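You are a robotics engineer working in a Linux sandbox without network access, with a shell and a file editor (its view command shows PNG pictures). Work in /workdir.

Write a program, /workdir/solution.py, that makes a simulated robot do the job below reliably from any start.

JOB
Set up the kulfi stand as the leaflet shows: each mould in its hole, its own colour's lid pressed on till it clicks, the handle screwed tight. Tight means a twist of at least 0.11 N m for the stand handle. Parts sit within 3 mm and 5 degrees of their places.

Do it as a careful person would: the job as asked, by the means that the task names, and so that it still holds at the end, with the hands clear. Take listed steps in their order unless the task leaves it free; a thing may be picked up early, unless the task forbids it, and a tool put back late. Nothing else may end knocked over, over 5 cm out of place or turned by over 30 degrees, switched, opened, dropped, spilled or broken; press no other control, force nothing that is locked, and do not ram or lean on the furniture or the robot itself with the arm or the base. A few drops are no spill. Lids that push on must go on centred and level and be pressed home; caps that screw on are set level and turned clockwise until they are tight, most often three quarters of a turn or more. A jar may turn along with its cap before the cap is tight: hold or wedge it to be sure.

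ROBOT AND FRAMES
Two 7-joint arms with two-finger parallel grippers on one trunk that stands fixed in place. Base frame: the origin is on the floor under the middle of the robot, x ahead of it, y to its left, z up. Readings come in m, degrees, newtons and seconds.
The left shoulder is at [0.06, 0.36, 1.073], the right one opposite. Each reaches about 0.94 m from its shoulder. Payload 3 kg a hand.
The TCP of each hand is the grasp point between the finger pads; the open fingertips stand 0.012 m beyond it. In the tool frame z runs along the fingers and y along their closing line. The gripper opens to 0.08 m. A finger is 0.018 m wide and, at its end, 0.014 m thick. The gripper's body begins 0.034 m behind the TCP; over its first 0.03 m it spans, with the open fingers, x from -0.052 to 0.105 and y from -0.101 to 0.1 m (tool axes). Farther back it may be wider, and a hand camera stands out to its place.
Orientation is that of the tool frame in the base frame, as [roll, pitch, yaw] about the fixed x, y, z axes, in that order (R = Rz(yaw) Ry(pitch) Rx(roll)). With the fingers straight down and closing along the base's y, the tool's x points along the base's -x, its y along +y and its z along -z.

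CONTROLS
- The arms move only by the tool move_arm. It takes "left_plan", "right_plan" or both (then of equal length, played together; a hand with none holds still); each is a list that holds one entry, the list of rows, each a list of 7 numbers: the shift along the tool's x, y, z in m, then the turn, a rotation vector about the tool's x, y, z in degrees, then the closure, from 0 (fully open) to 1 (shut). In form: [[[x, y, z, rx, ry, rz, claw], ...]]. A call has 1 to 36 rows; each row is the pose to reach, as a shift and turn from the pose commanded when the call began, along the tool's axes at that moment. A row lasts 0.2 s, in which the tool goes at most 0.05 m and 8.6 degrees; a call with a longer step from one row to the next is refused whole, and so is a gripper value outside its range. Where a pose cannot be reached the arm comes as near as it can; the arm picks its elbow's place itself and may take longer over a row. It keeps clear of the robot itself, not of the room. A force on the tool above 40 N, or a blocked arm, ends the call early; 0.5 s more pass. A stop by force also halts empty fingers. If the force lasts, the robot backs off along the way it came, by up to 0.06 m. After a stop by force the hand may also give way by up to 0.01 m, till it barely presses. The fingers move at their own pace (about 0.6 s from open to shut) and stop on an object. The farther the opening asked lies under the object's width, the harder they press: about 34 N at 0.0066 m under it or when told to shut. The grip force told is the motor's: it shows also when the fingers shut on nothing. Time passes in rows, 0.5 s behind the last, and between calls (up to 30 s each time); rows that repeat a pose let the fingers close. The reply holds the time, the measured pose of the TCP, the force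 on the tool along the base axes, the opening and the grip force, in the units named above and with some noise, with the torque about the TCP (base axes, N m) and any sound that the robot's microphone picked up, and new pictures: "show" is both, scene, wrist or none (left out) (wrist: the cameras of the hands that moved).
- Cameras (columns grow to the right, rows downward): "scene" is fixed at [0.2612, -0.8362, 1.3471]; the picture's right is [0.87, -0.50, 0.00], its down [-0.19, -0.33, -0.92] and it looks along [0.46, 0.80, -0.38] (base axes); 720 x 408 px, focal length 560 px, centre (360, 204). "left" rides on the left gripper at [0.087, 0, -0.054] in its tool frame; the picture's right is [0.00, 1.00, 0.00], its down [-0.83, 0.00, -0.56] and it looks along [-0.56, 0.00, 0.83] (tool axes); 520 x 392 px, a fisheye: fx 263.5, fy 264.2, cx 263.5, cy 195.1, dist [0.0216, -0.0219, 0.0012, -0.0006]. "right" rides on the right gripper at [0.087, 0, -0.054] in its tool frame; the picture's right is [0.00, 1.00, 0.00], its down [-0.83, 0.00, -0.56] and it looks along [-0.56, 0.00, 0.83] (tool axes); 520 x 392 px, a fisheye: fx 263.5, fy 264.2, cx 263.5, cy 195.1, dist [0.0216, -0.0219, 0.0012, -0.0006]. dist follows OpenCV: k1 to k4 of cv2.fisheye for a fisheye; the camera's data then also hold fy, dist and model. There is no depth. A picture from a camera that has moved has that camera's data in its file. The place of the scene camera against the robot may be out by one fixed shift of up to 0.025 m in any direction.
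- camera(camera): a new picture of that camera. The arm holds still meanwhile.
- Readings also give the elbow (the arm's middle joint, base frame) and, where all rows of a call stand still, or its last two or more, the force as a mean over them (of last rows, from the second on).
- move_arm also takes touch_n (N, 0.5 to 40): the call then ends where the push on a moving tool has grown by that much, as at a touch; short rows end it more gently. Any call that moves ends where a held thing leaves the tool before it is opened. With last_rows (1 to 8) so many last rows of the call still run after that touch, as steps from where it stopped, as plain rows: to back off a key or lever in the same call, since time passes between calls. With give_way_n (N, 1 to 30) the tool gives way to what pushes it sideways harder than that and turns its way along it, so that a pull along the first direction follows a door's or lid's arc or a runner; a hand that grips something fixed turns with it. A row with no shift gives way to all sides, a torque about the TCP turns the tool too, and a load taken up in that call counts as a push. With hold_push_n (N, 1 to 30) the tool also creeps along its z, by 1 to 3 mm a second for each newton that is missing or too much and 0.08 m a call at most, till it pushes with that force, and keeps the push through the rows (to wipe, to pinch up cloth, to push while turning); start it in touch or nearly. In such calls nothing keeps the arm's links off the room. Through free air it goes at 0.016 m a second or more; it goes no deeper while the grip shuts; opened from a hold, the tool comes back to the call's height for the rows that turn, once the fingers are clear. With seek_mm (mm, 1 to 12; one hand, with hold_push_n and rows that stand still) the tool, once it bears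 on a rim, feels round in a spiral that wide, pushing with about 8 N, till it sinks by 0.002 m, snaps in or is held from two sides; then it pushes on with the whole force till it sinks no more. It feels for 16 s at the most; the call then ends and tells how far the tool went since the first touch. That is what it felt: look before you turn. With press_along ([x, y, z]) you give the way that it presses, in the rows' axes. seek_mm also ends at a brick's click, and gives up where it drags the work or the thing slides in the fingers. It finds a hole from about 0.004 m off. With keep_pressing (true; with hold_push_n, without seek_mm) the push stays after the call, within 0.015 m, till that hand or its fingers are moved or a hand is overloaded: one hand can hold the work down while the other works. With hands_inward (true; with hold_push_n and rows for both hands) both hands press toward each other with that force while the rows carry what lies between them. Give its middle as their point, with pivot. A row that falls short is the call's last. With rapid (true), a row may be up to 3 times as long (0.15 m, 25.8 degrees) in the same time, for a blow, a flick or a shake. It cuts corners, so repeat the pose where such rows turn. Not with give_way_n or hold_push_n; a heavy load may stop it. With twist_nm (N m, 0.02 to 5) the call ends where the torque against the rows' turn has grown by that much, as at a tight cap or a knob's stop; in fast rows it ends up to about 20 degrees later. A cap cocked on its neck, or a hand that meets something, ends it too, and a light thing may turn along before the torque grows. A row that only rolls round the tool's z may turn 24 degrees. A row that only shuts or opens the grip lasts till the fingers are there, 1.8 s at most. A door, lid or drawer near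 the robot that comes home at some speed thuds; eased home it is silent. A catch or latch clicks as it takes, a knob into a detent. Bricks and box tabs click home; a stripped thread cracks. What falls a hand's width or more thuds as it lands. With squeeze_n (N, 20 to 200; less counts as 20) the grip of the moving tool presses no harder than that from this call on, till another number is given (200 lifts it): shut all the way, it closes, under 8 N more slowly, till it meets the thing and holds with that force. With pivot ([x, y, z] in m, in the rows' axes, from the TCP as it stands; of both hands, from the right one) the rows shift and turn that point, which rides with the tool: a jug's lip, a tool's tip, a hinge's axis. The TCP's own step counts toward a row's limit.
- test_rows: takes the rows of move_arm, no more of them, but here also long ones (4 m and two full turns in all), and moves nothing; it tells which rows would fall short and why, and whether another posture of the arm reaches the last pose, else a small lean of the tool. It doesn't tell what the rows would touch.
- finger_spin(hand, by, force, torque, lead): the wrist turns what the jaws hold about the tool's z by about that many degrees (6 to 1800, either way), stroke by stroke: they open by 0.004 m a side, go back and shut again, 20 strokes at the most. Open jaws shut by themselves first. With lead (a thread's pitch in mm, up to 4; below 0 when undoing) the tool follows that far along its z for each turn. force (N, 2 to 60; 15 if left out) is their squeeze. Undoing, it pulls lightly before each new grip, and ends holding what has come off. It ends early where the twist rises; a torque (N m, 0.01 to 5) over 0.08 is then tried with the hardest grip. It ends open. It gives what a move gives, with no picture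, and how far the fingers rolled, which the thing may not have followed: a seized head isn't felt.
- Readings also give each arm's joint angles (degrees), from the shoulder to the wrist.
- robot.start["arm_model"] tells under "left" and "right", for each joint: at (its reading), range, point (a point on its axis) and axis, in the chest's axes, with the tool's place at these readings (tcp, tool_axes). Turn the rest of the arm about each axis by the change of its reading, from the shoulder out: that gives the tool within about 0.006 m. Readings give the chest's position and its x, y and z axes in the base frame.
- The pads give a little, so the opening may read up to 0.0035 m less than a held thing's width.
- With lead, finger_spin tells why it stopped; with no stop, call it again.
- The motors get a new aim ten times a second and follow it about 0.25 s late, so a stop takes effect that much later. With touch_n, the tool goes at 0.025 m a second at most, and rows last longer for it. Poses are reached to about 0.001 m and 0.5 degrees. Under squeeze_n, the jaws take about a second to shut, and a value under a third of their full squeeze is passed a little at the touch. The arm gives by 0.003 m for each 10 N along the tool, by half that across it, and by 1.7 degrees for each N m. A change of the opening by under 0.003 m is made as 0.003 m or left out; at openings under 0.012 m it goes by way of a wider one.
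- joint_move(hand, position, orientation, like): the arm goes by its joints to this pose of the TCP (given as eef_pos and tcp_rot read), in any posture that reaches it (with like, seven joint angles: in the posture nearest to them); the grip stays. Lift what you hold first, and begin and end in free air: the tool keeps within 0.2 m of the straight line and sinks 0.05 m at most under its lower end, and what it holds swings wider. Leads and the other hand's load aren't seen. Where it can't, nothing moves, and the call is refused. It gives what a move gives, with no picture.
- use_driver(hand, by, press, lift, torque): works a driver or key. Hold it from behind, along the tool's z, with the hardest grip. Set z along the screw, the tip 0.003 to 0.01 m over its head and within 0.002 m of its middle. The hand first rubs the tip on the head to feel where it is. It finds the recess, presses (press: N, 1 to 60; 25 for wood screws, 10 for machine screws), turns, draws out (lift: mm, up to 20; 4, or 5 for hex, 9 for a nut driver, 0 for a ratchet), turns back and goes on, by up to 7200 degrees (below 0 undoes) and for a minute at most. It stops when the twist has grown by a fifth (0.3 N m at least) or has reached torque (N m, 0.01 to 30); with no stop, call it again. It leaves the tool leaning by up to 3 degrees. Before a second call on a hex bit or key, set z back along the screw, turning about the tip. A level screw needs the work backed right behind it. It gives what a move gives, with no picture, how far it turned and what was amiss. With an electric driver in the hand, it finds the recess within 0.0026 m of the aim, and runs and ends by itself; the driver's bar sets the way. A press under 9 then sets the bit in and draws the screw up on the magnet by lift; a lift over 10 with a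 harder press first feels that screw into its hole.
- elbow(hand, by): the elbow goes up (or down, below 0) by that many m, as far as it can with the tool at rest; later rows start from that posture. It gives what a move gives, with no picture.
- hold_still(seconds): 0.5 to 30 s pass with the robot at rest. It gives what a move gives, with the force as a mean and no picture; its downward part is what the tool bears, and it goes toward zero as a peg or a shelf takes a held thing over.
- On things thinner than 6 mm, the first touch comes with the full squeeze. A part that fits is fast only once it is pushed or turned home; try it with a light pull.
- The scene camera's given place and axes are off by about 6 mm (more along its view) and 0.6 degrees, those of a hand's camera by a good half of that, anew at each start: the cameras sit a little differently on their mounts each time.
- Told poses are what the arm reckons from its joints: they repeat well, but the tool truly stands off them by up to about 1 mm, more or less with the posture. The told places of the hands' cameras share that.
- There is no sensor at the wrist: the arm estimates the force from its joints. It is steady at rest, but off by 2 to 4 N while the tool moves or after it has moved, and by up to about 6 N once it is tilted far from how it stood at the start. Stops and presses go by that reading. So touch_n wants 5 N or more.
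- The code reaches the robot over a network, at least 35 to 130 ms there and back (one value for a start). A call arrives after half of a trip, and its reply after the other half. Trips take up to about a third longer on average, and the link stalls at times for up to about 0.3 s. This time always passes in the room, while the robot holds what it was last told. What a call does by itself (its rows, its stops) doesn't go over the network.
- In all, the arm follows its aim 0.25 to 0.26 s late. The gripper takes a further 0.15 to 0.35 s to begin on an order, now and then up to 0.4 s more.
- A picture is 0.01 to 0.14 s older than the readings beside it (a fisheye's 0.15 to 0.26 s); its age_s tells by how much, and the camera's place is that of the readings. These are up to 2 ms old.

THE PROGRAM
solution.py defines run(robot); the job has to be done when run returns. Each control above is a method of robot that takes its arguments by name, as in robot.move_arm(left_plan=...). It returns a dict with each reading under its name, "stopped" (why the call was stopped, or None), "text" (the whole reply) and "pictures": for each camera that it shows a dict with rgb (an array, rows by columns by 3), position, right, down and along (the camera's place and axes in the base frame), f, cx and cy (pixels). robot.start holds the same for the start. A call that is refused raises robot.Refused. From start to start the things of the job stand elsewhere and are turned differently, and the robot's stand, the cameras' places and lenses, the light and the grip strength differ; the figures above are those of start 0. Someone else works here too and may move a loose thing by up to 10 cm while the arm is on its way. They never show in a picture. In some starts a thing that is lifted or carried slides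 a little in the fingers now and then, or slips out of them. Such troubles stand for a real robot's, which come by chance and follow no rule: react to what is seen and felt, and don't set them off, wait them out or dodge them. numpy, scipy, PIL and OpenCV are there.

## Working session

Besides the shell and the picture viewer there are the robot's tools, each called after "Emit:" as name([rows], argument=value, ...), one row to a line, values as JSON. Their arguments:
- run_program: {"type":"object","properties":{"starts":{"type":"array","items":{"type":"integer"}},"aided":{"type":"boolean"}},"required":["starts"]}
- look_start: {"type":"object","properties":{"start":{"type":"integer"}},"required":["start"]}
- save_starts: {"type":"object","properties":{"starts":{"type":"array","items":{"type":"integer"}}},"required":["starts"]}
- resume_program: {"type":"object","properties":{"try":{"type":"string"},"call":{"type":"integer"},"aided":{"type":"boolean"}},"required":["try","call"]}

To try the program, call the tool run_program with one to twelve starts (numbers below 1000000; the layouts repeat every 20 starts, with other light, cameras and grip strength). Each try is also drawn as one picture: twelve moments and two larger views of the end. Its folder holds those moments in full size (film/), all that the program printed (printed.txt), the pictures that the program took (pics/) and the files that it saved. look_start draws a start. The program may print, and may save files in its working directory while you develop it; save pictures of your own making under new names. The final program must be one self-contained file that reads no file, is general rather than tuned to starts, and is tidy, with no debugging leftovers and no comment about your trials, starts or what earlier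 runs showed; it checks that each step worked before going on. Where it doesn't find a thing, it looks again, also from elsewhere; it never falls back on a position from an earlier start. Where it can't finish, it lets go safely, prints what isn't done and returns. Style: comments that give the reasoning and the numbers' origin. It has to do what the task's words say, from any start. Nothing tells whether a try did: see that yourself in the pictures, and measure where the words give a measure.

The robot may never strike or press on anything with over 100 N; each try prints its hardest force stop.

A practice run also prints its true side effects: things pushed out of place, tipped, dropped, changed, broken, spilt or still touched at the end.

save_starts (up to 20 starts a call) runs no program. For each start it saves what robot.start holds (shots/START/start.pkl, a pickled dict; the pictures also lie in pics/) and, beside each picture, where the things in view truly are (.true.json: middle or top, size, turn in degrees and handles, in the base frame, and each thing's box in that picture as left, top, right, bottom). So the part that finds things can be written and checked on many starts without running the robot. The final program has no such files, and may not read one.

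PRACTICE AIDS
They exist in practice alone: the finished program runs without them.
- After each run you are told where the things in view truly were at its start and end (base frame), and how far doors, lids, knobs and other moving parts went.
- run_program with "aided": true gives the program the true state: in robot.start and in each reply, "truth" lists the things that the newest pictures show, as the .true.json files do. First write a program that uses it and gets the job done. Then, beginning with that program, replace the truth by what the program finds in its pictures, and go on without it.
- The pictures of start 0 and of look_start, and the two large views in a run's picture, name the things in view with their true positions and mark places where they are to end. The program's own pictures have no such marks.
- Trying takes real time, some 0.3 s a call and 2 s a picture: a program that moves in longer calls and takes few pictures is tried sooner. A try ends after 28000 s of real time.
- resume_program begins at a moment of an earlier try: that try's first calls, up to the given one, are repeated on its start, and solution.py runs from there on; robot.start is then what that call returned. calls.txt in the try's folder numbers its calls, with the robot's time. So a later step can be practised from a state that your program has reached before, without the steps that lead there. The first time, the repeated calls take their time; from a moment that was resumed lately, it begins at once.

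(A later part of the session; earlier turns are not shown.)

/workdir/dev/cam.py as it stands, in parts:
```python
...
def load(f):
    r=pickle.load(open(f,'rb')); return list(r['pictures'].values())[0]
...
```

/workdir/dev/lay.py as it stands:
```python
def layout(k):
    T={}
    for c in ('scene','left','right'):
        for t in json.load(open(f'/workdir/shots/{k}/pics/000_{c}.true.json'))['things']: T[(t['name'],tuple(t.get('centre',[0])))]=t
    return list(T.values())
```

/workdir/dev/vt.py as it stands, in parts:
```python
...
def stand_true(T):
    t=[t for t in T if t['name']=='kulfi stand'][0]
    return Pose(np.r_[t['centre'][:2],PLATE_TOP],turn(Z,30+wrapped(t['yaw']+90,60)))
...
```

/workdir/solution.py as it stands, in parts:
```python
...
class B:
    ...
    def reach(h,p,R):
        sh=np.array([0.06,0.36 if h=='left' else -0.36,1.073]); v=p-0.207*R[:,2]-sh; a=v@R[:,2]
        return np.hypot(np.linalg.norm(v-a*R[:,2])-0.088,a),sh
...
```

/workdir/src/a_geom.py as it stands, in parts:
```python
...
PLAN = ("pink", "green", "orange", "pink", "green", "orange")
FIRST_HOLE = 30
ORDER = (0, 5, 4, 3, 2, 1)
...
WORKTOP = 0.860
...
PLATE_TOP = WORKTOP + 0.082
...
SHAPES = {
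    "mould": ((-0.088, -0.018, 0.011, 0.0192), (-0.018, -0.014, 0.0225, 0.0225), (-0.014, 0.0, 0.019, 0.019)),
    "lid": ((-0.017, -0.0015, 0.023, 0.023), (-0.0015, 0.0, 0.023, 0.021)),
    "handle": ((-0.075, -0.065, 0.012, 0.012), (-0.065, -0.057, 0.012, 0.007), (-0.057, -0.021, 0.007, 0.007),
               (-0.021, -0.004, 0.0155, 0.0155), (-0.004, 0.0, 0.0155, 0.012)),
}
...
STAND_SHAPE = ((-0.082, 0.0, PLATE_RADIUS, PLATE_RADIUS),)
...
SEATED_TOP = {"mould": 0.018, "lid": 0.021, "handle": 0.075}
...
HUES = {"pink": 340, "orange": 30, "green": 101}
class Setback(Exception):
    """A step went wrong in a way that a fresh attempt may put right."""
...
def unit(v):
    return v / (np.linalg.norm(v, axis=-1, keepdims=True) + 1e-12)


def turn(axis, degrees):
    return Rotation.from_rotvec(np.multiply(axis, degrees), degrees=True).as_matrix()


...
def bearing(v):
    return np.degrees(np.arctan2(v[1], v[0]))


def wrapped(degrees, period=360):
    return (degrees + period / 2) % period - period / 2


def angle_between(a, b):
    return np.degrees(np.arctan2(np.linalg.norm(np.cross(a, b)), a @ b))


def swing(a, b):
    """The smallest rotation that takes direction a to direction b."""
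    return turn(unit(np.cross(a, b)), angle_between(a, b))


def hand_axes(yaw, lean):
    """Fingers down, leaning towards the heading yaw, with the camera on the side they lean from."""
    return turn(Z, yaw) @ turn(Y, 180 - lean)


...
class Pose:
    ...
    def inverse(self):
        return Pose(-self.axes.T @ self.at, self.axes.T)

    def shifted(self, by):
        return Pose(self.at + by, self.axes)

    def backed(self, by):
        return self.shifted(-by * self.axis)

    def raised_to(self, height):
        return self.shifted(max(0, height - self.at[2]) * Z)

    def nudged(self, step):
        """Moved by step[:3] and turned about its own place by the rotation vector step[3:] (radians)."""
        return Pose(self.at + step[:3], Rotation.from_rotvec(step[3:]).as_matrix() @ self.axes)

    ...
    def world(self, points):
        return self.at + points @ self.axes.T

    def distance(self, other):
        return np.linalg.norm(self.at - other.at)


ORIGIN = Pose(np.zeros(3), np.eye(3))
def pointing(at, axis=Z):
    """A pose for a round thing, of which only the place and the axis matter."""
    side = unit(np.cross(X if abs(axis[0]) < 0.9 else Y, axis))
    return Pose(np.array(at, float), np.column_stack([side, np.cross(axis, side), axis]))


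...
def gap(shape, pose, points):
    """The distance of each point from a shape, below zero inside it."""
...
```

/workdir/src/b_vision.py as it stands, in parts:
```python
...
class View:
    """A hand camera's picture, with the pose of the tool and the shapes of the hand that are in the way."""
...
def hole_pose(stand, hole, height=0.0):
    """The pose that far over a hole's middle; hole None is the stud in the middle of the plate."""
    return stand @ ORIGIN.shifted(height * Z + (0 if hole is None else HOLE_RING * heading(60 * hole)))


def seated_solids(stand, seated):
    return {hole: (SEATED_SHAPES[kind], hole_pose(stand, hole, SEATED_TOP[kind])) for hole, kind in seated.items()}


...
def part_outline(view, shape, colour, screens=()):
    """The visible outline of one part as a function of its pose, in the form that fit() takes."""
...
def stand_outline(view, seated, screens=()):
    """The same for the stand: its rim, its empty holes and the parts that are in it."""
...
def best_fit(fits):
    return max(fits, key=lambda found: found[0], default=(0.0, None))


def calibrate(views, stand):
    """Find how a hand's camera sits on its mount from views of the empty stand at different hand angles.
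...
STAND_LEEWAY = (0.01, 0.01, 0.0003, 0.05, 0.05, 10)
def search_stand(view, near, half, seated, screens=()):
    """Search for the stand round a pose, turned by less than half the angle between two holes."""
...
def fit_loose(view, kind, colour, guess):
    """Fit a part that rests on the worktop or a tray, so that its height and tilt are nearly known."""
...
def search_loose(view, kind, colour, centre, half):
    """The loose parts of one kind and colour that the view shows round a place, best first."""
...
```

```bash
cd /workdir; df -h /workdir | tail -1; ls runs/008_start1/pics | head -8; head -5 runs/008_start1/calls.txt | cut -c1-200; cat > src/c_arm.py <<'E'
# -------------------------------------------------------------------------------------- arms

FULL_OPENING = 0.08
# A little under the 0.05 m and 8.6 degrees that a row may have.
ROW_SHIFT, ROW_TURN, MOST_ROWS = 0.04, 7.5, 36
# The arm gives by 0.003 m for each 10 N along the tool.
GIVE = 0.0003
# From the arm's model: the wrist lies 0.207 m behind the TCP and 0.088 m to the side of the tool's
# axis, and gets 0.719 m from the shoulder at most. Some is kept in hand against a straight elbow.
WRIST_BACK, WRIST_ASIDE, REACH = 0.207, 0.088, 0.703
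# With the TCP at this height, a hand and the longest part (0.088 m) pass over the filled stand.
TRAVEL_HEIGHT = PLATE_TOP + 0.118


def hand_points(opening):
    """Points on the hand's outside in tool axes, from the gripper's data: palm, camera and fingers."""
    palm = product((-0.022, 0, 0.022), np.linspace(-0.101, 0.101, 21), (-0.034,))
    ends = product((-0.022, 0, 0.022), (-0.101, 0.101), (-0.045, -0.056, -0.07, -0.09))
    camera = product((0.085, 0.105), (-0.016, 0.016), (-0.034,))
    edges = [side * (opening / 2 + depth) for side in (-1, 1) for depth in (0, 0.007, 0.014)]
    fingers = product((-0.009, 0, 0.009), edges, (0.012, 0.004, -0.004, -0.012))
    return np.array([*palm, *ends, *camera, (-0.052, 0, -0.064), *fingers])


@dataclass(eq=False)
class Part:
    """A mould, a lid or the handle; its pose is in tool axes while a hand holds it."""
    kind: str
    colour: str
    pose: Pose

    @property
    def shape(self):
        return SHAPES[self.kind]


class Arm:
    def __init__(self, robot, name):
        self.robot, self.name = robot, name
        self.side = 1 if name == "left" else -1
        self.shoulder = np.array([0.06, 0.36 * self.side, 1.073])
        self.mount_error = ORIGIN
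        self.held = None
        self.read(robot.start)
        self.aim, self.opening = self.pose, FULL_OPENING

    def read(self, reply):
        axes = Rotation.from_euler("xyz", reply[f"{self.name}_tcp_rot"], degrees=True).as_matrix()
        self.pose = Pose(np.array(reply[f"{self.name}_eef_pos"]), axes)
        self.width = reply[f"{self.name}_grip_width"]
        self.force = np.array(reply[f"{self.name}_ft_force"])
        self.torque = np.array(reply[f"{self.name}_ft_torque"])
        self.reply = reply

    def view(self):
        """The picture in the latest reply. The fingers and the palm hide part of it."""
        finger, palm = ((-0.05, 0.014, 0.022, 0.012),), ((-0.1, 0.1, 0.036, 0.036),)
        screens = [(finger, self.pose @ ORIGIN.shifted(side * (self.width / 2 + 0.014) * Y)) for side in (-1, 1)]
        screens.append((palm, self.pose @ pointing(-0.064 * Z, Y)))
        return View(self.reply["pictures"][self.name], self.pose, screens, self.mount_error)

    def overreach(self, pose):
        """By how much a pose is too far away, below zero if it is not."""
        v = pose.backed(WRIST_BACK).at - self.shoulder
        along = v @ pose.axis
        return np.hypot(np.linalg.norm(v - along * pose.axis) - WRIST_ASIDE, along) - REACH

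    def azimuth(self, at):
        return bearing(at - self.shoulder)

    def overturn(self, pose):
        """By how much the last joint would pass its stop, 119 degrees outwards of the arm's direction."""
        return self.side * wrapped(bearing(np.cross(pose.axes[:, 1], Z)) - self.azimuth(pose.at)) - 110

    def reachable(self, pose):
        """The pose, drawn in towards the shoulder as far as need be."""
        while self.overreach(pose) > 0.005:
            pose = pose.shifted(0.005 * unit((self.shoulder - pose.at) * (1, 1, 0)))
        return pose

    def play(self, rows, show="none", **options):
        """Run rows of shift and turn; tells whether the call was stopped."""
        closure = float(1 - self.opening / FULL_OPENING)
        plan = [[*map(float, row), closure] for row in rows]
        try:
            self.read(self.robot.move_arm(**{f"{self.name}_plan": [plan]}, show=show, **options))
        except self.robot.Refused as refusal:
            raise Setback(f"a move of the {self.name} arm was refused: {refusal}") from refusal
        # Every part is at least 0.022 m wide where it can be held.
        if self.held and self.width < 0.018:
            part, self.held, self.aim = self.held, None, self.pose
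            raise Setback(f"the {part.colour} {part.kind} slipped out of the {self.name} hand")
        return bool(self.reply["stopped"])

    def follow(self, goals, step=ROW_SHIFT, rest=0, show="none", **options):
        """Go through poses in straight lines; tells whether the arm was stopped on the way."""
        poses = [self.aim]
        for goal in goals:
            start = poses[-1]
            spin = Rotation.from_matrix(start.axes.T @ goal.axes).as_rotvec(degrees=True)
            count = int(max(goal.distance(start) / step, np.linalg.norm(spin) / ROW_TURN)) + 1
            poses += [Pose(start.at + (goal.at - start.at) * k / count, start.axes @ turn(spin, k / count))
                      for k in range(1, count + 1)]
        poses = poses[1:] + poses[-1:] * rest
        for first in range(0, len(poses), MOST_ROWS):
            batch, back = poses[first:first + MOST_ROWS], self.aim.inverse()
            rows = [[*(back @ p).at, *Rotation.from_matrix((back @ p).axes).as_rotvec(degrees=True)] for p in batch]
            stopped = self.play(rows, show if first + MOST_ROWS >= len(poses) else "none", **options)
            # Rows count from the commanded pose, which is not told: it is tracked here and pulled
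            # towards the readings, and after a stop or a shortfall it is where the tool is.
            miss = self.pose.at - batch[-1].at
            if stopped or np.linalg.norm(miss) > 0.003 or angle_between(self.pose.axis, batch[-1].axis) > 1.5:
                self.aim = self.pose
            else:
                spin = Rotation.from_matrix(self.pose.axes @ batch[-1].axes.T).as_rotvec()
                self.aim = batch[-1].nudged(0.5 * np.r_[miss, spin])
            if stopped:
                return True
        return False

    def move(self, *goals, opening=None, **options):
        """Go through free air."""
        self.opening = self.opening if opening is None else opening
        if self.follow(goals, **options):
            raise Setback(f"the {self.name} arm was stopped: {self.reply['stopped']}")
        if self.pose.distance(goals[-1]) > 0.015 or angle_between(self.pose.axis, goals[-1].axis) > 5:
            raise Setback(f"the {self.name} arm fell short")

    def route(self, goal):
        """Up, across and down to a pose."""
        if np.linalg.norm((goal.at - self.aim.at)[:2]) < 0.03 and angle_between(goal.axes[:, 1], self.aim.axes[:, 1]) < 20:
            return [goal]
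        return [self.reachable(pose.raised_to(TRAVEL_HEIGHT)) for pose in (self.aim, goal)
                if pose.at[2] < TRAVEL_HEIGHT - 0.005] + [goal]

    def look(self, *goals, opening=None):
        """Go through poses and take a picture. It is up to 0.26 s old, so the arm first rests for two rows."""
        self.move(*(goals or [self.aim]), opening=opening, rest=2, show="wrist")
        return self.view()

    def feel(self, goal, force, step=0.005):
        """Go towards a pose until something is touched; tells whether it was."""
        return self.follow([goal], step=step, touch_n=force)

    def grip(self, opening, **options):
        self.opening = opening
        self.play([np.zeros(6)] * 2, **options)

    def press(self, force, rows, **options):
        """Push straight down through the rows; tells whether the call was stopped."""
        down = -Z @ self.aim.axes
        stopped = self.play(rows, hold_push_n=force, press_along=[*map(float, down)], **options)
        self.aim = self.pose if stopped else self.pose.shifted(-force * GIVE * Z)
        return stopped

    def ease(self):
        """Take the push off, so that the hand does not sink when it opens."""
        self.follow([self.pose])

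    def heard(self, *sounds):
        return any("heard" in line and sound in line for line in self.reply["text"].splitlines() for sound in sounds)


E
cat > src/d_job.py <<'E'
# --------------------------------------------------------------------------------------- job

# The leaflet leans back by this angle and stands behind the stand and the moulds.
LEAFLET_LEAN = 25
# The pads' opening on the way down and after letting go: the part's width and 4 to 6 mm a side.
OPENINGS = {"mould": 0.050, "lid": 0.054, "handle": 0.050}
# How far under the part's top the TCP holds it: as deep as leaves the fingertips over the plate.
GRIP_DEPTH = {"mould": -0.001, "lid": 0.0, "handle": 0.008}
# The TCP stands this far back from a grasp while the camera looks at the part.
HOVER = 0.07
ATTEMPTS = 4


def colour_for(hole):
    return "white" if hole is None else PLAN[hole]


def upright_grasps(kind, top, leans, azimuth):
    """Ways of holding an upright part from above, as (cost, tool pose, opening, lean).

    Leaning the hand forward by some 10 degrees brings the far holes within reach and still keeps
    the camera over the near ones. Costs are in metres of clearance that the choice is worth.
    """
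    at = top - GRIP_DEPTH[kind] * Z
    return [(2e-5 * abs(yaw - azimuth) + 1e-4 * abs(lean - 10), Pose(at, hand_axes(yaw, lean)), OPENINGS[kind], lean)
            for yaw, lean in product(range(-90, 91, 5), leans)]


def cone_grasps(mould):
    """Ways of taking a lying mould by the wide end of its cone, with the camera over its tip.

    Square across, the 0.2 m palm would land on the stand's plate at the moulds next to it. So the
    hand may be rolled about the mould, and skewed by as much as the mould can swivel between its
    chocks (26 degrees): the closing pads then turn it square.
    """
    middle, grasps = mould.backed(0.044).at, []
    for skew, roll, lean in product(range(-25, 26, 5), (-14, -7, 0, 7, 14), (0, 10, 20)):
        axis = turn(Z, skew) @ mould.axis
        tool = Pose(middle + 0.012 * axis, turn(axis, roll) @ hand_axes(bearing(axis), lean))
        cost = 1.2e-4 * abs(skew) + 2e-4 * abs(roll) + 5e-5 * abs(lean - 10)
        grasps.append((cost, tool.backed(0.005 + abs(roll) / 7000), 0.056 + abs(skew) / 1500,
                       pointing(middle + 0.044 * axis, axis)))
    return grasps


class Job:
    def __init__(self, robot):
        self.arms = Arm(robot, "left"), Arm(robot, "right")
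        self.stand = None
        self.leaflet_foot = None
        self.loose = []
        # What is in each hole; the key None is the stud.
        self.seated = {}
        self.clicked = set()
        self.tight = False

    def other(self, arm):
        return self.arms[arm is self.arms[0]]

    # ---- finding things

    def rest_pose(self, arm):
        """Over the arm's own tray, clear of the other arm's work, with the whole tray in view."""
        return arm.reachable(Pose(self.stand.at + (-0.07, 0.31 * arm.side, 0.17), hand_axes(0, 5)))

    def park(self, arm):
        arm.move(*arm.route(self.rest_pose(arm)))

    def find_stand(self):
        """Search the middle of the worktop, in the first pictures and then from other places."""
        near = Pose(np.array([0.65, 0, PLATE_TOP]), turn(Z, FIRST_HOLE))
        score, stand = best_fit(search_stand(arm.view(), near, 0.3, {}) for arm in self.arms)
        for x, y, arm in product((0.62, 0.54), (0.16, 0.26), self.arms):
            if score > 0.72:
                break
            view = arm.look(Pose(np.array([x, y * arm.side, 1.15]), hand_axes(0, 10)))
            score, stand = best_fit([(score, stand), search_stand(view, near, 0.3, {})])
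        if score < 0.55:
            raise Setback("the stand was not found")
        self.stand = stand

    def calibrate_camera(self, arm):
        """The cameras sit up to 6 mm off their told places; the lids need better than 1 mm."""
        views = []
        for yaw, lean in ((-70 * arm.side, 12), (0, 5), (55 * arm.side, 8)):
            pose = arm.reachable(Pose(self.stand.at + 0.115 * Z, hand_axes(yaw, lean)))
            views.append(arm.look(*arm.route(pose)))
        score, stand = search_stand(views[1], self.stand, 0.12, {})
        if score > 0.5:
            self.stand = stand
            score, error, stand = calibrate(views, stand)
        if score < 0.55:
            raise Setback(f"the {arm.name} camera's views of the stand do not agree")
        arm.mount_error, self.stand = error, stand

    def prepare(self):
        if self.stand is None:
            self.find_stand()
        for arm in self.arms:
            if arm.mount_error is ORIGIN:
                self.park(self.other(arm))
                self.calibrate_camera(arm)
                self.park(arm)
        # The holes are all alike, so the first is whichever is nearest to where the leaflet shows it.
        offset = bearing(self.stand.axes[:, 0]) - FIRST_HOLE
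        self.stand = Pose(self.stand.at, turn(Z, FIRST_HOLE + wrapped(offset, 60)))
        self.survey()
        mouths = [part.pose.at[0] + 0.02 for part in self.loose if part.kind == "mould"]
        self.leaflet_foot = np.array([max(self.stand.at[0] + 0.085, np.median(mouths or [0])), 0, WORKTOP])

    def note_loose(self, view, centre, half, kinds=tuple(SHAPES), colours=(*HUES, "white")):
        """Bring the list of loose parts up to date with what a view shows round a place."""
        for kind, colour in product(kinds, colours):
            if (kind == "handle") != (colour == "white"):
                continue
            # What is in the stand, or is printed on the leaflet behind it, is not loose.
            poses = [pose for pose in search_loose(view, kind, colour, centre, half)
                     if gap(STAND_SHAPE, self.stand, pose.at) > -0.005 and pose.at[0] < self.stand.at[0] + 0.2]
            for pose in poses[:1] if kind == "handle" else poses:
                self.loose = [part for part in self.loose
                              if (part.kind, part.colour) != (kind, colour) or part.pose.distance(pose) > 0.03]
                self.loose.append(Part(kind, colour, pose))

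    def survey(self):
        self.loose = []
        for arm in self.arms:
            view = arm.look(*arm.route(self.rest_pose(arm)))
            self.note_loose(view, view.tool.at, 0.28)

    def loose_parts(self, kind, colour):
        """The known loose parts of a kind and colour; if there is none, look again, also from elsewhere."""
        def known():
            return [part for part in self.loose if (part.kind, part.colour) == (kind, colour)]
        for shift, arm in product(((0, 0, 0), (0.05, -0.13, -0.03), (0.05, 0.13, 0), (-0.08, -0.2, 0)), self.arms):
            if known():
                break
            pose = arm.reachable(self.rest_pose(arm).shifted(np.multiply(shift, (1, arm.side, 1))))
            view = arm.look(*arm.route(pose), opening=FULL_OPENING)
            self.note_loose(view, view.tool.at, 0.28, (kind,), (colour,))
            self.park(arm)
        if not known():
            raise Setback(f"no loose {colour} {kind} was found")
        return known()

    def track_stand(self, view, screens=()):
        """Measure where the stand is now; tells how far it is from where it was thought to be."""
        score, stand = fit(view, stand_outline(view, self.seated, screens), self.stand, STAND_LEEWAY)
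        if score < 0.6:
            score, stand = best_fit([(score, stand), search_stand(view, self.stand, 0.13, self.seated, screens)])
        if score < 0.45:
            raise Setback("the stand is not in view")
        moved = max(hole_pose(stand, k).distance(hole_pose(self.stand, k)) for k in range(6))
        self.stand = stand
        return moved

    def track_held(self, view, holder):
        """Measure how a part sits in a hand. Between flat pads it can slide and pitch, but hardly anything else."""
        part, tool = holder.held, holder.pose
        outline = part_outline(view, part.shape, part.colour)

        def fit_from(x, z, pitch):
            guess = tool @ Pose(np.array([x, 0, z]), turn(Y, pitch)) @ part.pose
            return fit(view, outline, guess, (0.002, 0.0007, 0.002, 0.5, 2.5, 0.5), tool.axes)
        score, pose = fit_from(0, 0, 0)
        if score < 0.6:
            score, pose = best_fit(fit_from(*slide) for slide in product((0, -0.008, 0.008), (0, -0.008, 0.008), (0, -14, 14)))
        pose = tool.inverse() @ pose
        # The pose at the grasp was seen from above and is the better one, unless the part has slid.
        slid = pose.distance(part.pose) > 0.002 or angle_between(pose.axis, part.pose.axis) > 4
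        if score > 0.45 and (slid or part.kind == "mould"):
            part.pose = pose

    def shows_seated(self, view, hole, kind):
        """Whether the view shows that kind of part home in that hole."""
        solids = seated_solids(self.stand, {**self.seated, hole: kind})
        shape, pose = solids.pop(hole)
        outline = part_outline(view, shape, colour_for(hole), solids.values())
        score, found = fit(view, outline, pose, (0.001, 0.001, 0.001, 1, 1, 1), spans=(4, 3, 2))
        return score > 0.5 and found.distance(pose) < 0.003

    # ---- choosing grasps

    def clearance(self, tool, opening, solids):
        points = tool.world(hand_points(opening))
        leaflet = (self.leaflet_foot - points) @ (turn(Y, LEAFLET_LEAN) @ X)
        return min([leaflet.min()] + [gap(shape, pose, points).min() for shape, pose in solids])

    def roomiest(self, arm, grasps, solids, lift):
        """The best of some grasps and its merit, which is below zero if it collides or is out of reach."""
        def merit(grasp):
            cost, tool, opening, _ = grasp
            too_far = max(0, arm.overreach(tool), arm.overreach(tool.shifted(lift * Z)))
            return min(self.clearance(tool, opening, solids), 0.012) - cost - 2 * too_far - max(0, arm.overturn(tool))
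        best = max(grasps, key=merit)
        return merit(best) + best[0], best

    def plan_place(self, arm, kind, hole, leans=(5, 10, 15)):
        """How an arm holds a part that is home in a hole: (merit, tool pose, lean)."""
        top = hole_pose(self.stand, hole, SEATED_TOP[kind]).at
        solids = [solid for k, solid in seated_solids(self.stand, self.seated).items() if k != hole]
        grasps = upright_grasps(kind, top, leans, arm.azimuth(top))
        merit, (_, tool, _, lean) = self.roomiest(arm, grasps, solids, 0.1 if kind == "mould" else 0.05)
        return merit, tool, lean

    def plan_pick(self, arm, part, lean):
        """How an arm takes a loose part: (merit, tool pose, opening, the part's pose once the pads are on it)."""
        solids = [(STAND_SHAPE, self.stand), *seated_solids(self.stand, self.seated).values()]
        solids += [(p.shape, p.pose) for p in self.loose if p is not part and p.pose.distance(part.pose) < 0.22]
        if part.kind == "mould":
            grasps = cone_grasps(part.pose)
        else:
            # Closing at over 50 degrees to the tray's front rim, a fingertip would land on that rim.
            grasps = [(cost + 0.005 * (abs(tool.axes[0, 1]) > 0.77), tool, opening, part.pose)
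                      for cost, tool, opening, _ in upright_grasps(part.kind, part.pose.at, (lean,), 0)]
        merit, grasp = self.roomiest(arm, grasps, solids, HOVER)
        return merit, *grasp[1:]

    def nearest_arm(self, part):
        return min(self.arms, key=lambda arm: np.linalg.norm(part.pose.at - arm.shoulder))

    def choose_part(self, kind, hole):
        """Which part goes into a hole. Its twin goes into the hole opposite, so both must be in reach."""
        def merit(part, k):
            picker = self.nearest_arm(part)
            placer = self.other(picker) if kind == "mould" else picker
            top = hole_pose(self.stand, k, SEATED_TOP[kind])
            return -placer.overreach(Pose(top.at, hand_axes(placer.azimuth(top.at), 10)))
        parts = self.loose_parts(kind, colour_for(hole))
        if hole is None:
            return parts[0]
        opposite = (hole + 3) % 6
        waiting = self.seated.get(opposite) != kind
        return max(parts, key=lambda part: min([merit(part, hole)] + [
            merit(twin, opposite) for twin in parts if twin is not part and waiting]))

    # ---- picking

    def pick(self, arm, part, lean=None):
        """Look at a part from close by, follow it if it was moved, take it and lift it clear."""
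        for _ in range(3):
            _, tool, opening, _ = self.plan_pick(arm, part, lean)
            view = arm.look(*arm.route(arm.reachable(tool.backed(HOVER))), opening=FULL_OPENING)
            score, pose = fit_loose(view, part.kind, part.colour, part.pose)
            if score > 0.66 and pose.distance(part.pose) < 0.01:
                part.pose = pose
                break
            self.loose.remove(part)
            self.note_loose(view, part.pose.at, 0.16, (part.kind,), (part.colour,))
            expected = part.pose
            part = min(self.loose_parts(part.kind, part.colour), key=lambda p: p.pose.distance(expected))
            if part.pose.distance(expected) > 0.16:
                raise Setback(f"the {part.colour} {part.kind} is no longer where it was")
        else:
            raise Setback(f"the {part.colour} {part.kind} is not clear from close by")
        merit, tool, opening, squared = self.plan_pick(arm, part, lean)
        if merit < -0.003:
            raise Setback(f"there is no room to take the {part.colour} {part.kind}")
        arm.move(tool.backed(0.05), opening=opening)
        # A touch in the last few millimetres is a fingertip on the tray's rim or a chock, and deep enough.
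        if arm.feel(tool, 10):
            if arm.pose.distance(tool) > 0.005:
                raise Setback(f"the {arm.name} hand met something over the {part.colour} {part.kind}")
            arm.move(arm.aim.backed(0.001))
        self.take(arm, part, squared)
        self.loose.remove(part)
        arm.move(arm.aim.backed(0.03) if part.kind == "mould" else arm.aim.shifted(0.03 * Z), step=0.015)

    def take(self, arm, part, pose):
        """Shut the hand on a part at that pose and check by the opening that it has it."""
        # The thin moulds go oval in the full grip of 34 N.
        arm.grip(0, squeeze_n=24 if part.kind == "mould" else 200)
        least, most = {"mould": (0.027, 0.042), "lid": (0.041, 0.049), "handle": (0.026, 0.035)}[part.kind]
        if not least < arm.width < most:
            arm.grip(FULL_OPENING if arm.width > 0.05 else 0.06)
            raise Setback(f"the {arm.name} hand missed the {part.colour} {part.kind}")
        # The pads centre it between them.
        local = arm.pose.inverse() @ pose
        arm.held = Part(part.kind, part.colour, pointing(local.at * (1, 0, 1), unit(local.axis * (1, 0, 1))))

    def let_go(self, arm, opening):
        arm.held = None
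        arm.grip(opening)

    def hand_over(self, giver, taker, lean):
        """Pass a mould over the stand, its mouth tilted towards the taker so that the two palms stay apart."""
        mouth = self.stand.at + (-0.04, 0.02 * taker.side, 0.148)
        axis = turn(X, -36 * taker.side) @ Z
        giver.move(giver.reachable(giver.aim.raised_to(TRAVEL_HEIGHT - 0.02)),
                   self.tool_for(giver, hand_axes(90 * taker.side, 55), mouth, axis))
        self.track_held(giver.look(), giver)

        def neck_grasp():
            mould = giver.pose @ giver.held.pose
            axes = swing(Z, mould.axis) @ hand_axes(-90 * taker.side, lean)
            return Pose(mould.backed(GRIP_DEPTH["mould"]).at, axes), mould
        tool, mould = neck_grasp()
        view = taker.look(tool.shifted(0.12 * mould.axis), tool.shifted(0.045 * mould.axis), opening=0.064)
        giver.grip(0)
        self.track_held(view, giver)
        tool, mould = neck_grasp()
        taker.move(tool.shifted(0.025 * mould.axis))
        if taker.feel(tool, 10):
            raise Setback("the hands met at the handover")
        self.take(taker, giver.held, mould)
        self.let_go(giver, 0.06)
        giver.move(giver.aim.backed(0.08), self.rest_pose(giver))

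    # ---- placing

    @staticmethod
    def tool_for(arm, axes, top, axis=Z):
        """The tool pose, with about these axes, that puts the held part's top at a place and its axis that way."""
        axes = swing(axes @ arm.held.pose.axis, axis) @ axes
        return Pose(top - axes @ arm.held.pose.at, axes)

    def line_up(self, arm, hole, lean, height):
        """Hold the part upright that high over its place, as measured there; gives the tool pose that seats it."""
        kind = arm.held.kind

        def seat():
            return self.tool_for(arm, tool.axes, hole_pose(self.stand, hole, SEATED_TOP[kind]).at)
        for _ in range(3):
            _, tool, _ = self.plan_place(arm, kind, hole, (lean,))
            view = arm.look(*arm.route(arm.reachable(seat().shifted(height * Z))))
            self.track_held(view, arm)
            if self.track_stand(view, [(arm.held.shape, arm.pose @ arm.held.pose)]) < 0.01:
                return seat()
        raise Setback("the stand does not stay in its place")

    def back_out_and_look(self, arm, kind):
        self.let_go(arm, OPENINGS[kind])
        above = arm.reachable(arm.aim.shifted(0.075 * Z))
        return arm.look(arm.aim.shifted(0.03 * Z), above)

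    def confirm(self, view, hole, kind):
        before = dict(self.seated)
        self.seated[hole] = kind
        try:
            self.track_stand(view)
        finally:
            self.seated = before
        if not self.shows_seated(view, hole, kind):
            raise Setback(f"the {colour_for(hole)} {kind} does not sit in its place")
        self.seated[hole] = kind

    def set_mould(self, hole):
        part = self.choose_part("mould", hole)
        giver = self.nearest_arm(part)
        taker = self.other(giver)
        _, _, lean = self.plan_place(taker, "mould", hole)
        self.park(taker)
        self.pick(giver, part)
        self.hand_over(giver, taker, lean)
        for _ in range(3):
            seat = self.line_up(taker, hole, lean, 0.1)
            taker.move(seat.shifted(0.08 * Z))
            # The cone has millimetres of play until the end, so an early touch means that it is off.
            if not taker.feel(seat.shifted(0.008 * Z), 10):
                taker.feel(seat.shifted(-0.005 * Z), 6, step=0.002)
            if taker.pose.at[2] < seat.at[2] + 0.005:
                break
            taker.move(taker.reachable(taker.aim.raised_to(seat.at[2] + 0.1)))
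        else:
            raise Setback(f"the {part.colour} mould does not go into its hole")
        self.confirm(self.back_out_and_look(taker, "mould"), hole, "mould")

    def lower_on(self, arm, hole, lean, slack):
        """Set a lid on its mould or the handle on its stud, to within slack of being home."""
        for attempt in range(3):
            seat = self.line_up(arm, hole, lean, 0.045)
            arm.move(seat.shifted(0.022 * Z), rest=1)
            arm.feel(seat.shifted(-0.006 * Z), 7, step=0.003)
            if attempt and arm.pose.at[2] > seat.at[2] + slack:
                # It stands on the rim again although it looked right: feel for the way in.
                arm.press(10, [np.zeros(6)] * 2, seek_mm=4)
                arm.ease()
            if arm.pose.at[2] < seat.at[2] + slack:
                return
            arm.move(arm.aim.raised_to(seat.at[2] + 0.045))
        raise Setback(f"the {arm.held.colour} {arm.held.kind} does not go on")

    def press_lid(self, arm, hole, force):
        arm.press(force, [np.zeros(6)] * 8)
        if arm.heard("snap", "click"):
            self.clicked.add(hole)
        arm.ease()

    def set_lid(self, hole):
        part = self.choose_part("lid", hole)
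        arm = self.nearest_arm(part)
        _, _, lean = self.plan_place(arm, "lid", hole)
        self.park(self.other(arm))
        self.pick(arm, part, lean)
        self.lower_on(arm, hole, lean, 0.006)
        # It clicks at about 18 N, and slides in the pads at about 30 N.
        self.press_lid(arm, hole, 24)
        self.confirm(self.back_out_and_look(arm, "lid"), hole, "lid")

    def set_handle(self, hole):
        part = self.choose_part("handle", hole)
        arm = self.nearest_arm(part)
        _, _, lean = self.plan_place(arm, "handle", hole)
        self.park(self.other(arm))
        self.pick(arm, part, lean)
        # On the thread's start it stands 4 mm higher than when tight, on top of the stud 12 mm.
        self.lower_on(arm, hole, lean, 0.008)
        self.back_out_and_look(arm, "handle")
        self.seated[hole] = "handle"

    def tighten(self):
        """Screw the handle down in strokes, pressing on it so that friction holds the stand."""
        top = hole_pose(self.stand, None, SEATED_TOP["handle"] + 0.004).at
        arm = min(self.arms, key=lambda a: a.overreach(Pose(top, hand_axes(0, 0))))
        self.park(self.other(arm))
        # The last joint's range is centred 45 degrees inwards of the arm's direction.
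        middle = arm.azimuth(top) - 45 * arm.side
        view = arm.look(*arm.route(arm.reachable(Pose(top + 0.04 * Z, hand_axes(middle, 0)))), opening=OPENINGS["handle"])
        self.track_stand(view)
        top = hole_pose(self.stand, None, SEATED_TOP["handle"] + 0.004).at
        grasp = Pose(top - GRIP_DEPTH["handle"] * Z, hand_axes(middle, 0))
        arm.move(grasp.shifted(0.025 * Z))
        if arm.feel(grasp, 10):
            raise Setback(f"the {arm.name} hand met something over the handle")
        yaw, turned = middle, 0
        while turned < 2000:
            stroke = 240 if turned < 700 else 180
            self.wind_back(arm, middle + 120 - yaw)
            self.take(arm, Part("handle", "white", ORIGIN), pointing(top))
            arm.press(13, [np.zeros(6)] * 3)
            pace = 20 if turned < 700 else 6
            stopped = arm.press(13, [(0, 0, 0, 0, 0, a) for a in range(pace, stroke + 1, pace)], twist_nm=0.25)
            yaw = middle + wrapped(bearing(np.cross(arm.pose.axes[:, 1], Z)) - middle)
            turned += middle + 120 - yaw
            if stopped:
                arm.press(13, [(0, 0, 0, 0, 0, a) for a in (2, 4, 6, 6, 6, 6)])
                yaw -= 6
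                self.tight = arm.torque[2] > 0.2
            arm.ease()
            self.let_go(arm, OPENINGS["handle"])
            if self.tight:
                break
        view = arm.look(arm.aim.shifted(0.03 * Z), arm.reachable(arm.aim.shifted(0.06 * Z)))
        self.wind_back(arm, middle - yaw)
        self.track_stand(view)
        if not self.tight:
            raise Setback("the handle does not come tight")

    @staticmethod
    def wind_back(arm, degrees):
        """Turn the open hand anticlockwise about its own axis."""
        count = int(abs(degrees) / 22) + 1
        arm.play([(0, 0, 0, 0, 0, -degrees * k / count) for k in range(1, count + 1)])
        arm.aim = Pose(arm.aim.at, arm.aim.axes @ turn(Z, -degrees))

    # ---- the whole job

    def recover(self):
        for arm in self.arms:
            if arm.held:
                self.let_go(arm, FULL_OPENING)
            arm.move(arm.aim.backed(0.04))
        for arm in self.arms:
            self.park(arm)

    def attempt(self, step, *arguments):
        for _ in range(ATTEMPTS):
            try:
                step(*arguments)
                return True
            except Setback as setback:
                print(f"Setback: {setback}.")
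                self.recover()
        return False

    def work(self):
        if not self.attempt(self.prepare):
            return
        for hole in ORDER:
            self.attempt(self.set_mould, hole)
        self.survey()
        for hole in ORDER:
            if hole in self.seated:
                self.attempt(self.set_lid, hole)
        if self.attempt(self.set_handle, None):
            self.attempt(self.tighten)
        for arm in self.arms:
            self.park(arm)


def run(robot):
    job = Job(robot)
    job.work()
    print(job.seated, job.clicked, job.tight)
E
cat > dev/wrap.py <<'E'


# ======================= development logging (not part of the final program)
import sys as _sys, pickle as _pickle, traceback as _tb, functools as _ft
_LOG=[]; _TXT=[]; _STATE={'t':0,'truth':None,'calls':0}
def _r(v,k=1e3,n=1): return np.round(np.asarray(v)*k,n).tolist()
def _say(*a): _TXT.append('%6.1f #%d '%(_STATE['t'],_STATE['calls'])+' '.join(map(str,a)))
def _who():
    f=_sys._getframe(2); n=[]
    while f:
        if type(f.f_locals.get('self')).__name__=='Job' and f.f_code.co_name not in('work','attempt','w'): n.append(f.f_code.co_name)
        f=f.f_back
    return '/'.join(n[::-1])
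_NAMES={'mould':'%s kulfi mould','lid':'%s mould lid'}
def _true(kind,colour,at):
    T=[t for t in _STATE['truth'] or [] if t['name']==(_NAMES[kind]%colour if kind in _NAMES else {'handle':'stand handle','stand':'kulfi stand'}[kind])]
    return min(T,key=lambda t:np.linalg.norm(np.array(t['centre'])-at)) if T else None
def _err(kind,colour,pose):
    c=pose.backed({'mould':.044,'lid':.0085,'handle':.0375,'stand':.035}[kind]).at; t=_true(kind,colour,c)
    return '' if t is None else 'err %s tilt %.1f/%s'%(_r(c-t['centre']),angle_between(pose.axis,Z),t.get('tilt'))
class _Robot:
    def __init__(s,r): s._r=r; s.start=r.start; s.Refused=r.Refused
    def __getattr__(s,name):
        def call(**kw):
            rep=getattr(s._r,name)(**kw); _STATE['calls']+=1; _STATE['t']=rep.get('time',_STATE['t']); _STATE['truth']=rep.get('truth')
            h='left' if 'left_plan' in kw or kw.get('hand')=='left' else 'right'
            extra=[l for l in rep['text'].split('\n') if l.strip() and not l.startswith(('left_','right_','chest','time','pictures'))]
            o={k:v for k,v in kw.items() if k not in('left_plan','right_plan','show','press_along')}
            if h+'_eef_pos' in rep: _say('   ',h[0],_who(),len(kw.get(h+'_plan',[[]])[0]),o or '',_r(rep[h+'_eef_pos']),rep[h+'_tcp_rot'],'w',rep[h+'_grip_width'],'F',rep[h+'_ft_force'],'T',rep[h+'_ft_torque'][2],'q',_r(rep[h+'_joint angles'],1,0),*extra)
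            return rep
        return call
def _patch(cls,name,after):
    f=getattr(cls,name)
    def w(self,*a,**k):
        pre=(a[1].held.pose if name=='track_held' else None); r=f(self,*a,**k); after(self,r,pre,*a,**k); return r
    setattr(cls,name,w)
def _view(self,v,pre):
    pic={k:(cv2.imencode('.png',x)[1] if k=='rgb' else x) for k,x in v.picture.items()}; J=_STATE['job']; P=lambda p:None if p is None else (p.at,p.axes)
    _LOG.append(dict(who=_who(),call=_STATE['calls'],hand=self.name,pic=pic,tool=P(v.tool),width=self.width,mount=P(self.mount_error),truth=_STATE['truth'],stand=P(J.stand),seated=dict(J.seated),
        held={a.name:(a.held.kind,a.held.colour,P(a.held.pose),P(a.pose)) for a in J.arms if a.held},loose=[(p.kind,p.colour,P(p.pose)) for p in J.loose]))
    _say('VIEW',len(_LOG)-1,self.name,_who())
_patch(Arm,'view',_view)
def _follow(self,r,pre,goals,**k):
    _TXT[-1]+=' miss %s'%_r(self.pose.at-goals[-1].at)
_patch(Arm,'follow',_follow)
_fit=fit
def fit(*a,**k):
    r=_fit(*a,**k); _STATE['fit']=r; return r
_patch(Job,'track_stand',lambda s,r,p,*a:_say('STAND q %.2f moved %.1f'%(_STATE['fit'][0],r*1e3),_err('stand','',s.stand),'yaw %.1f'%bearing(s.stand.axes[:,0])))
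def _held(s,r,pre,view,h):
    q,p=_STATE['fit']; loc=h.pose.inverse()@p
    _say('HELD',h.held.kind,'q %.2f'%q,'change',_r(loc.at-pre.at),'%.1f'%(np.cross(pre.axis,loc.axis)[1]*57.3),'| fit',_err(h.held.kind,h.held.colour,p),'| prior',_err(h.held.kind,h.held.colour,h.pose@pre),'' if h.held.pose is not pre else 'kept')
_patch(Job,'track_held',_held)
_patch(Job,'shows_seated',lambda s,r,p,v,hole,kind:_say('SEATED',hole,kind,r,'q %.2f'%_STATE['fit'][0],_r(_STATE['fit'][1].at-hole_pose(s.stand,hole,SEATED_TOP[kind]).at)))
_patch(Job,'plan_pick',lambda s,r,p,arm,part,*a:_say('PICK',arm.name,part.kind,part.colour,'merit %.1f'%(r[0]*1e3),_r(Rotation.from_matrix(r[1].axes@hand_axes(0,0).T).as_euler('ZYX',degrees=True),1,0),_err(part.kind,part.colour,part.pose)))
_patch(Job,'plan_place',lambda s,r,p,arm,kind,hole,*a:_say('PLACE',arm.name,kind,hole,'merit %.1f'%(r[0]*1e3),'yaw %.0f'%bearing(-r[1].axes[:,0]),'lean',r[2]))
_patch(Job,'calibrate_camera',lambda s,r,p,arm:_say('CAL',arm.name,_r(arm.mount_error.at),_r(Rotation.from_matrix(arm.mount_error.axes).as_rotvec(),57.3,2),_err('stand','',s.stand)))
_patch(Job,'survey',lambda s,r,p:_say('LOOSE',[(q.kind[0]+q.colour[0],_r(q.pose.at,1e3,0)) for q in s.loose]))
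_init=Job.__init__
def _i(s,r): _init(s,r); _STATE['job']=s
Job.__init__=_i
_print=print
def print(*a): _say('PRINT',*a); _print('%.0f'%_STATE['t'],*a)
_run=run
def run(robot):
    _STATE['truth']=robot.start.get('truth')
    try: _run(_Robot(robot))
    except Exception: _print(_tb.format_exc()[-700:]); _say(_tb.format_exc())
    finally:
        open('log.txt','w').write('\n'.join(_TXT)+'\n'); _pickle.dump(_LOG,open('views.pkl','wb'))
E
cat > dev/build.sh <<'E'
cd /workdir; cat src/a_geom.py src/b_vision.py src/c_arm.py src/d_job.py > /tmp/core.py
if [ "$1" = final ]; then cp /tmp/core.py solution.py; else cat /tmp/core.py dev/wrap.py $1 > solution.py; fi
python3 -c "import solution" && wc -l solution.py; rm -rf __pycache__
E
sh dev/build.sh
cat > /tmp/t.py <<'E'
exec(open('dev/vt.py').read()); exec(open('src/c_arm.py').read()); exec(open('src/d_job.py').read())
class R: pass
for k in range(20):
    r=R(); r.start=pickle.load(open(f'shots/{k}/start.pkl','rb')); J=Job(r); T=layout(k); J.stand=stand_true(T); ax=turn(Y,-9)@X
    for t in T:
        c=t['name'].split()[0]; C=np.array(t.get('centre',[0,0,0]))
        if t['name']=='stand handle': J.loose.append(Part('handle','white',pointing(C+0.038*Z)))
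        elif c in HUES: J.loose.append(Part('lid',c,pointing(C+0.008*Z)) if 'lid' in t['name'] else Part('mould',c,pointing(C+0.044*ax,ax)))
    mouths = [part.pose.at[0] + 0.02 for part in J.loose if part.kind == "mould"]
    J.leaflet_foot = np.array([max(J.stand.at[0] + 0.085, np.median(mouths or [0])), 0, WORKTOP]); o=[]; t0=time.time()
    for kind,holes in(('mould',ORDER),('lid',ORDER),('handle',[None])):
        for h in holes:
            p=J.choose_part(kind,h); a=J.nearest_arm(p); b=J.other(a) if kind=='mould' else a
            m,tool,lean=J.plan_place(b,kind,h); m2,t2,*_=J.plan_pick(a,p,lean); J.loose.remove(p); J.seated[h]=kind
            if min(m,m2)<0.005 or k==0: o.append('%s%s%s %.0f(%.0f,%d) %.0f%s'%(kind[0],h,b.name[0],m*1e3,bearing(-tool.axes[:,0]),lean,m2*1e3,np.round(Rotation.from_matrix(t2.axes@hand_axes(0,0).T).as_euler('ZYX',degrees=True)).astype(int).tolist()))
    print(k,'%.1fs'%(time.time()-t0),'; '.join(o))
E
python3 /tmp/t.py
```

```text
/dev/vda        252G  1.6G   80G   2% /
000_left.json
000_left.png
000_right.json
000_right.png
000_scene.json
000_scene.png
002_left.json
002_left.png
1 1.9 s move_arm
2 2.1 s camera
3 3.3 s move_arm
4 3.5 s camera
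5 6.1 s move_arm
1221 solution.py
0 0.9s m0l 12(-25,15) 12[-15, 0, 0]; m5r 12(50,15) 12[0, -10, 0]; m4r 12(25,10) 12[0, -10, 0]; m3r 12(10,10) 7[23, 0, -14]; m2l 12(-50,10) 12[15, 0, 0]; m1l 12(-15,10) 12[0, -10, 0]; l0l 12(-50,10) 12[0, -10, 0]; l5r 12(50,10) 12[0, -10, 0]; l4r 12(15,10) 12[0, -10, 0]; l3r 12(-45,10) 12[0, -10, 0]; l2l 12(50,10) 12[0, -10, 0]; l1l 12(-10,10) 12[-25, -10, 0]; hNoner 12(30,10) 12[0, -10, 0]
1 0.9s 
2 0.9s 
3 0.9s 
4 0.9s 
5 0.9s 
6 1.0s 
7 0.9s m3r 12(10,10) 5[25, 0, 0]; l5l 3(-35,15) 12[0, -15, 0]
8 0.9s m0l 12(-25,10) 5[-23, 0, 14]; m3r 12(10,10) 3[-2, 0, -14]
9 0.9s 
10 0.9s 
11 0.9s 
12 0.9s 
13 0.9s 
14 0.9s 
15 0.9s 
16 0.9s m3l 12(-40,10) 3[-13, 0, 14]
17 0.9s 
18 0.9s 
19 0.9s 
```

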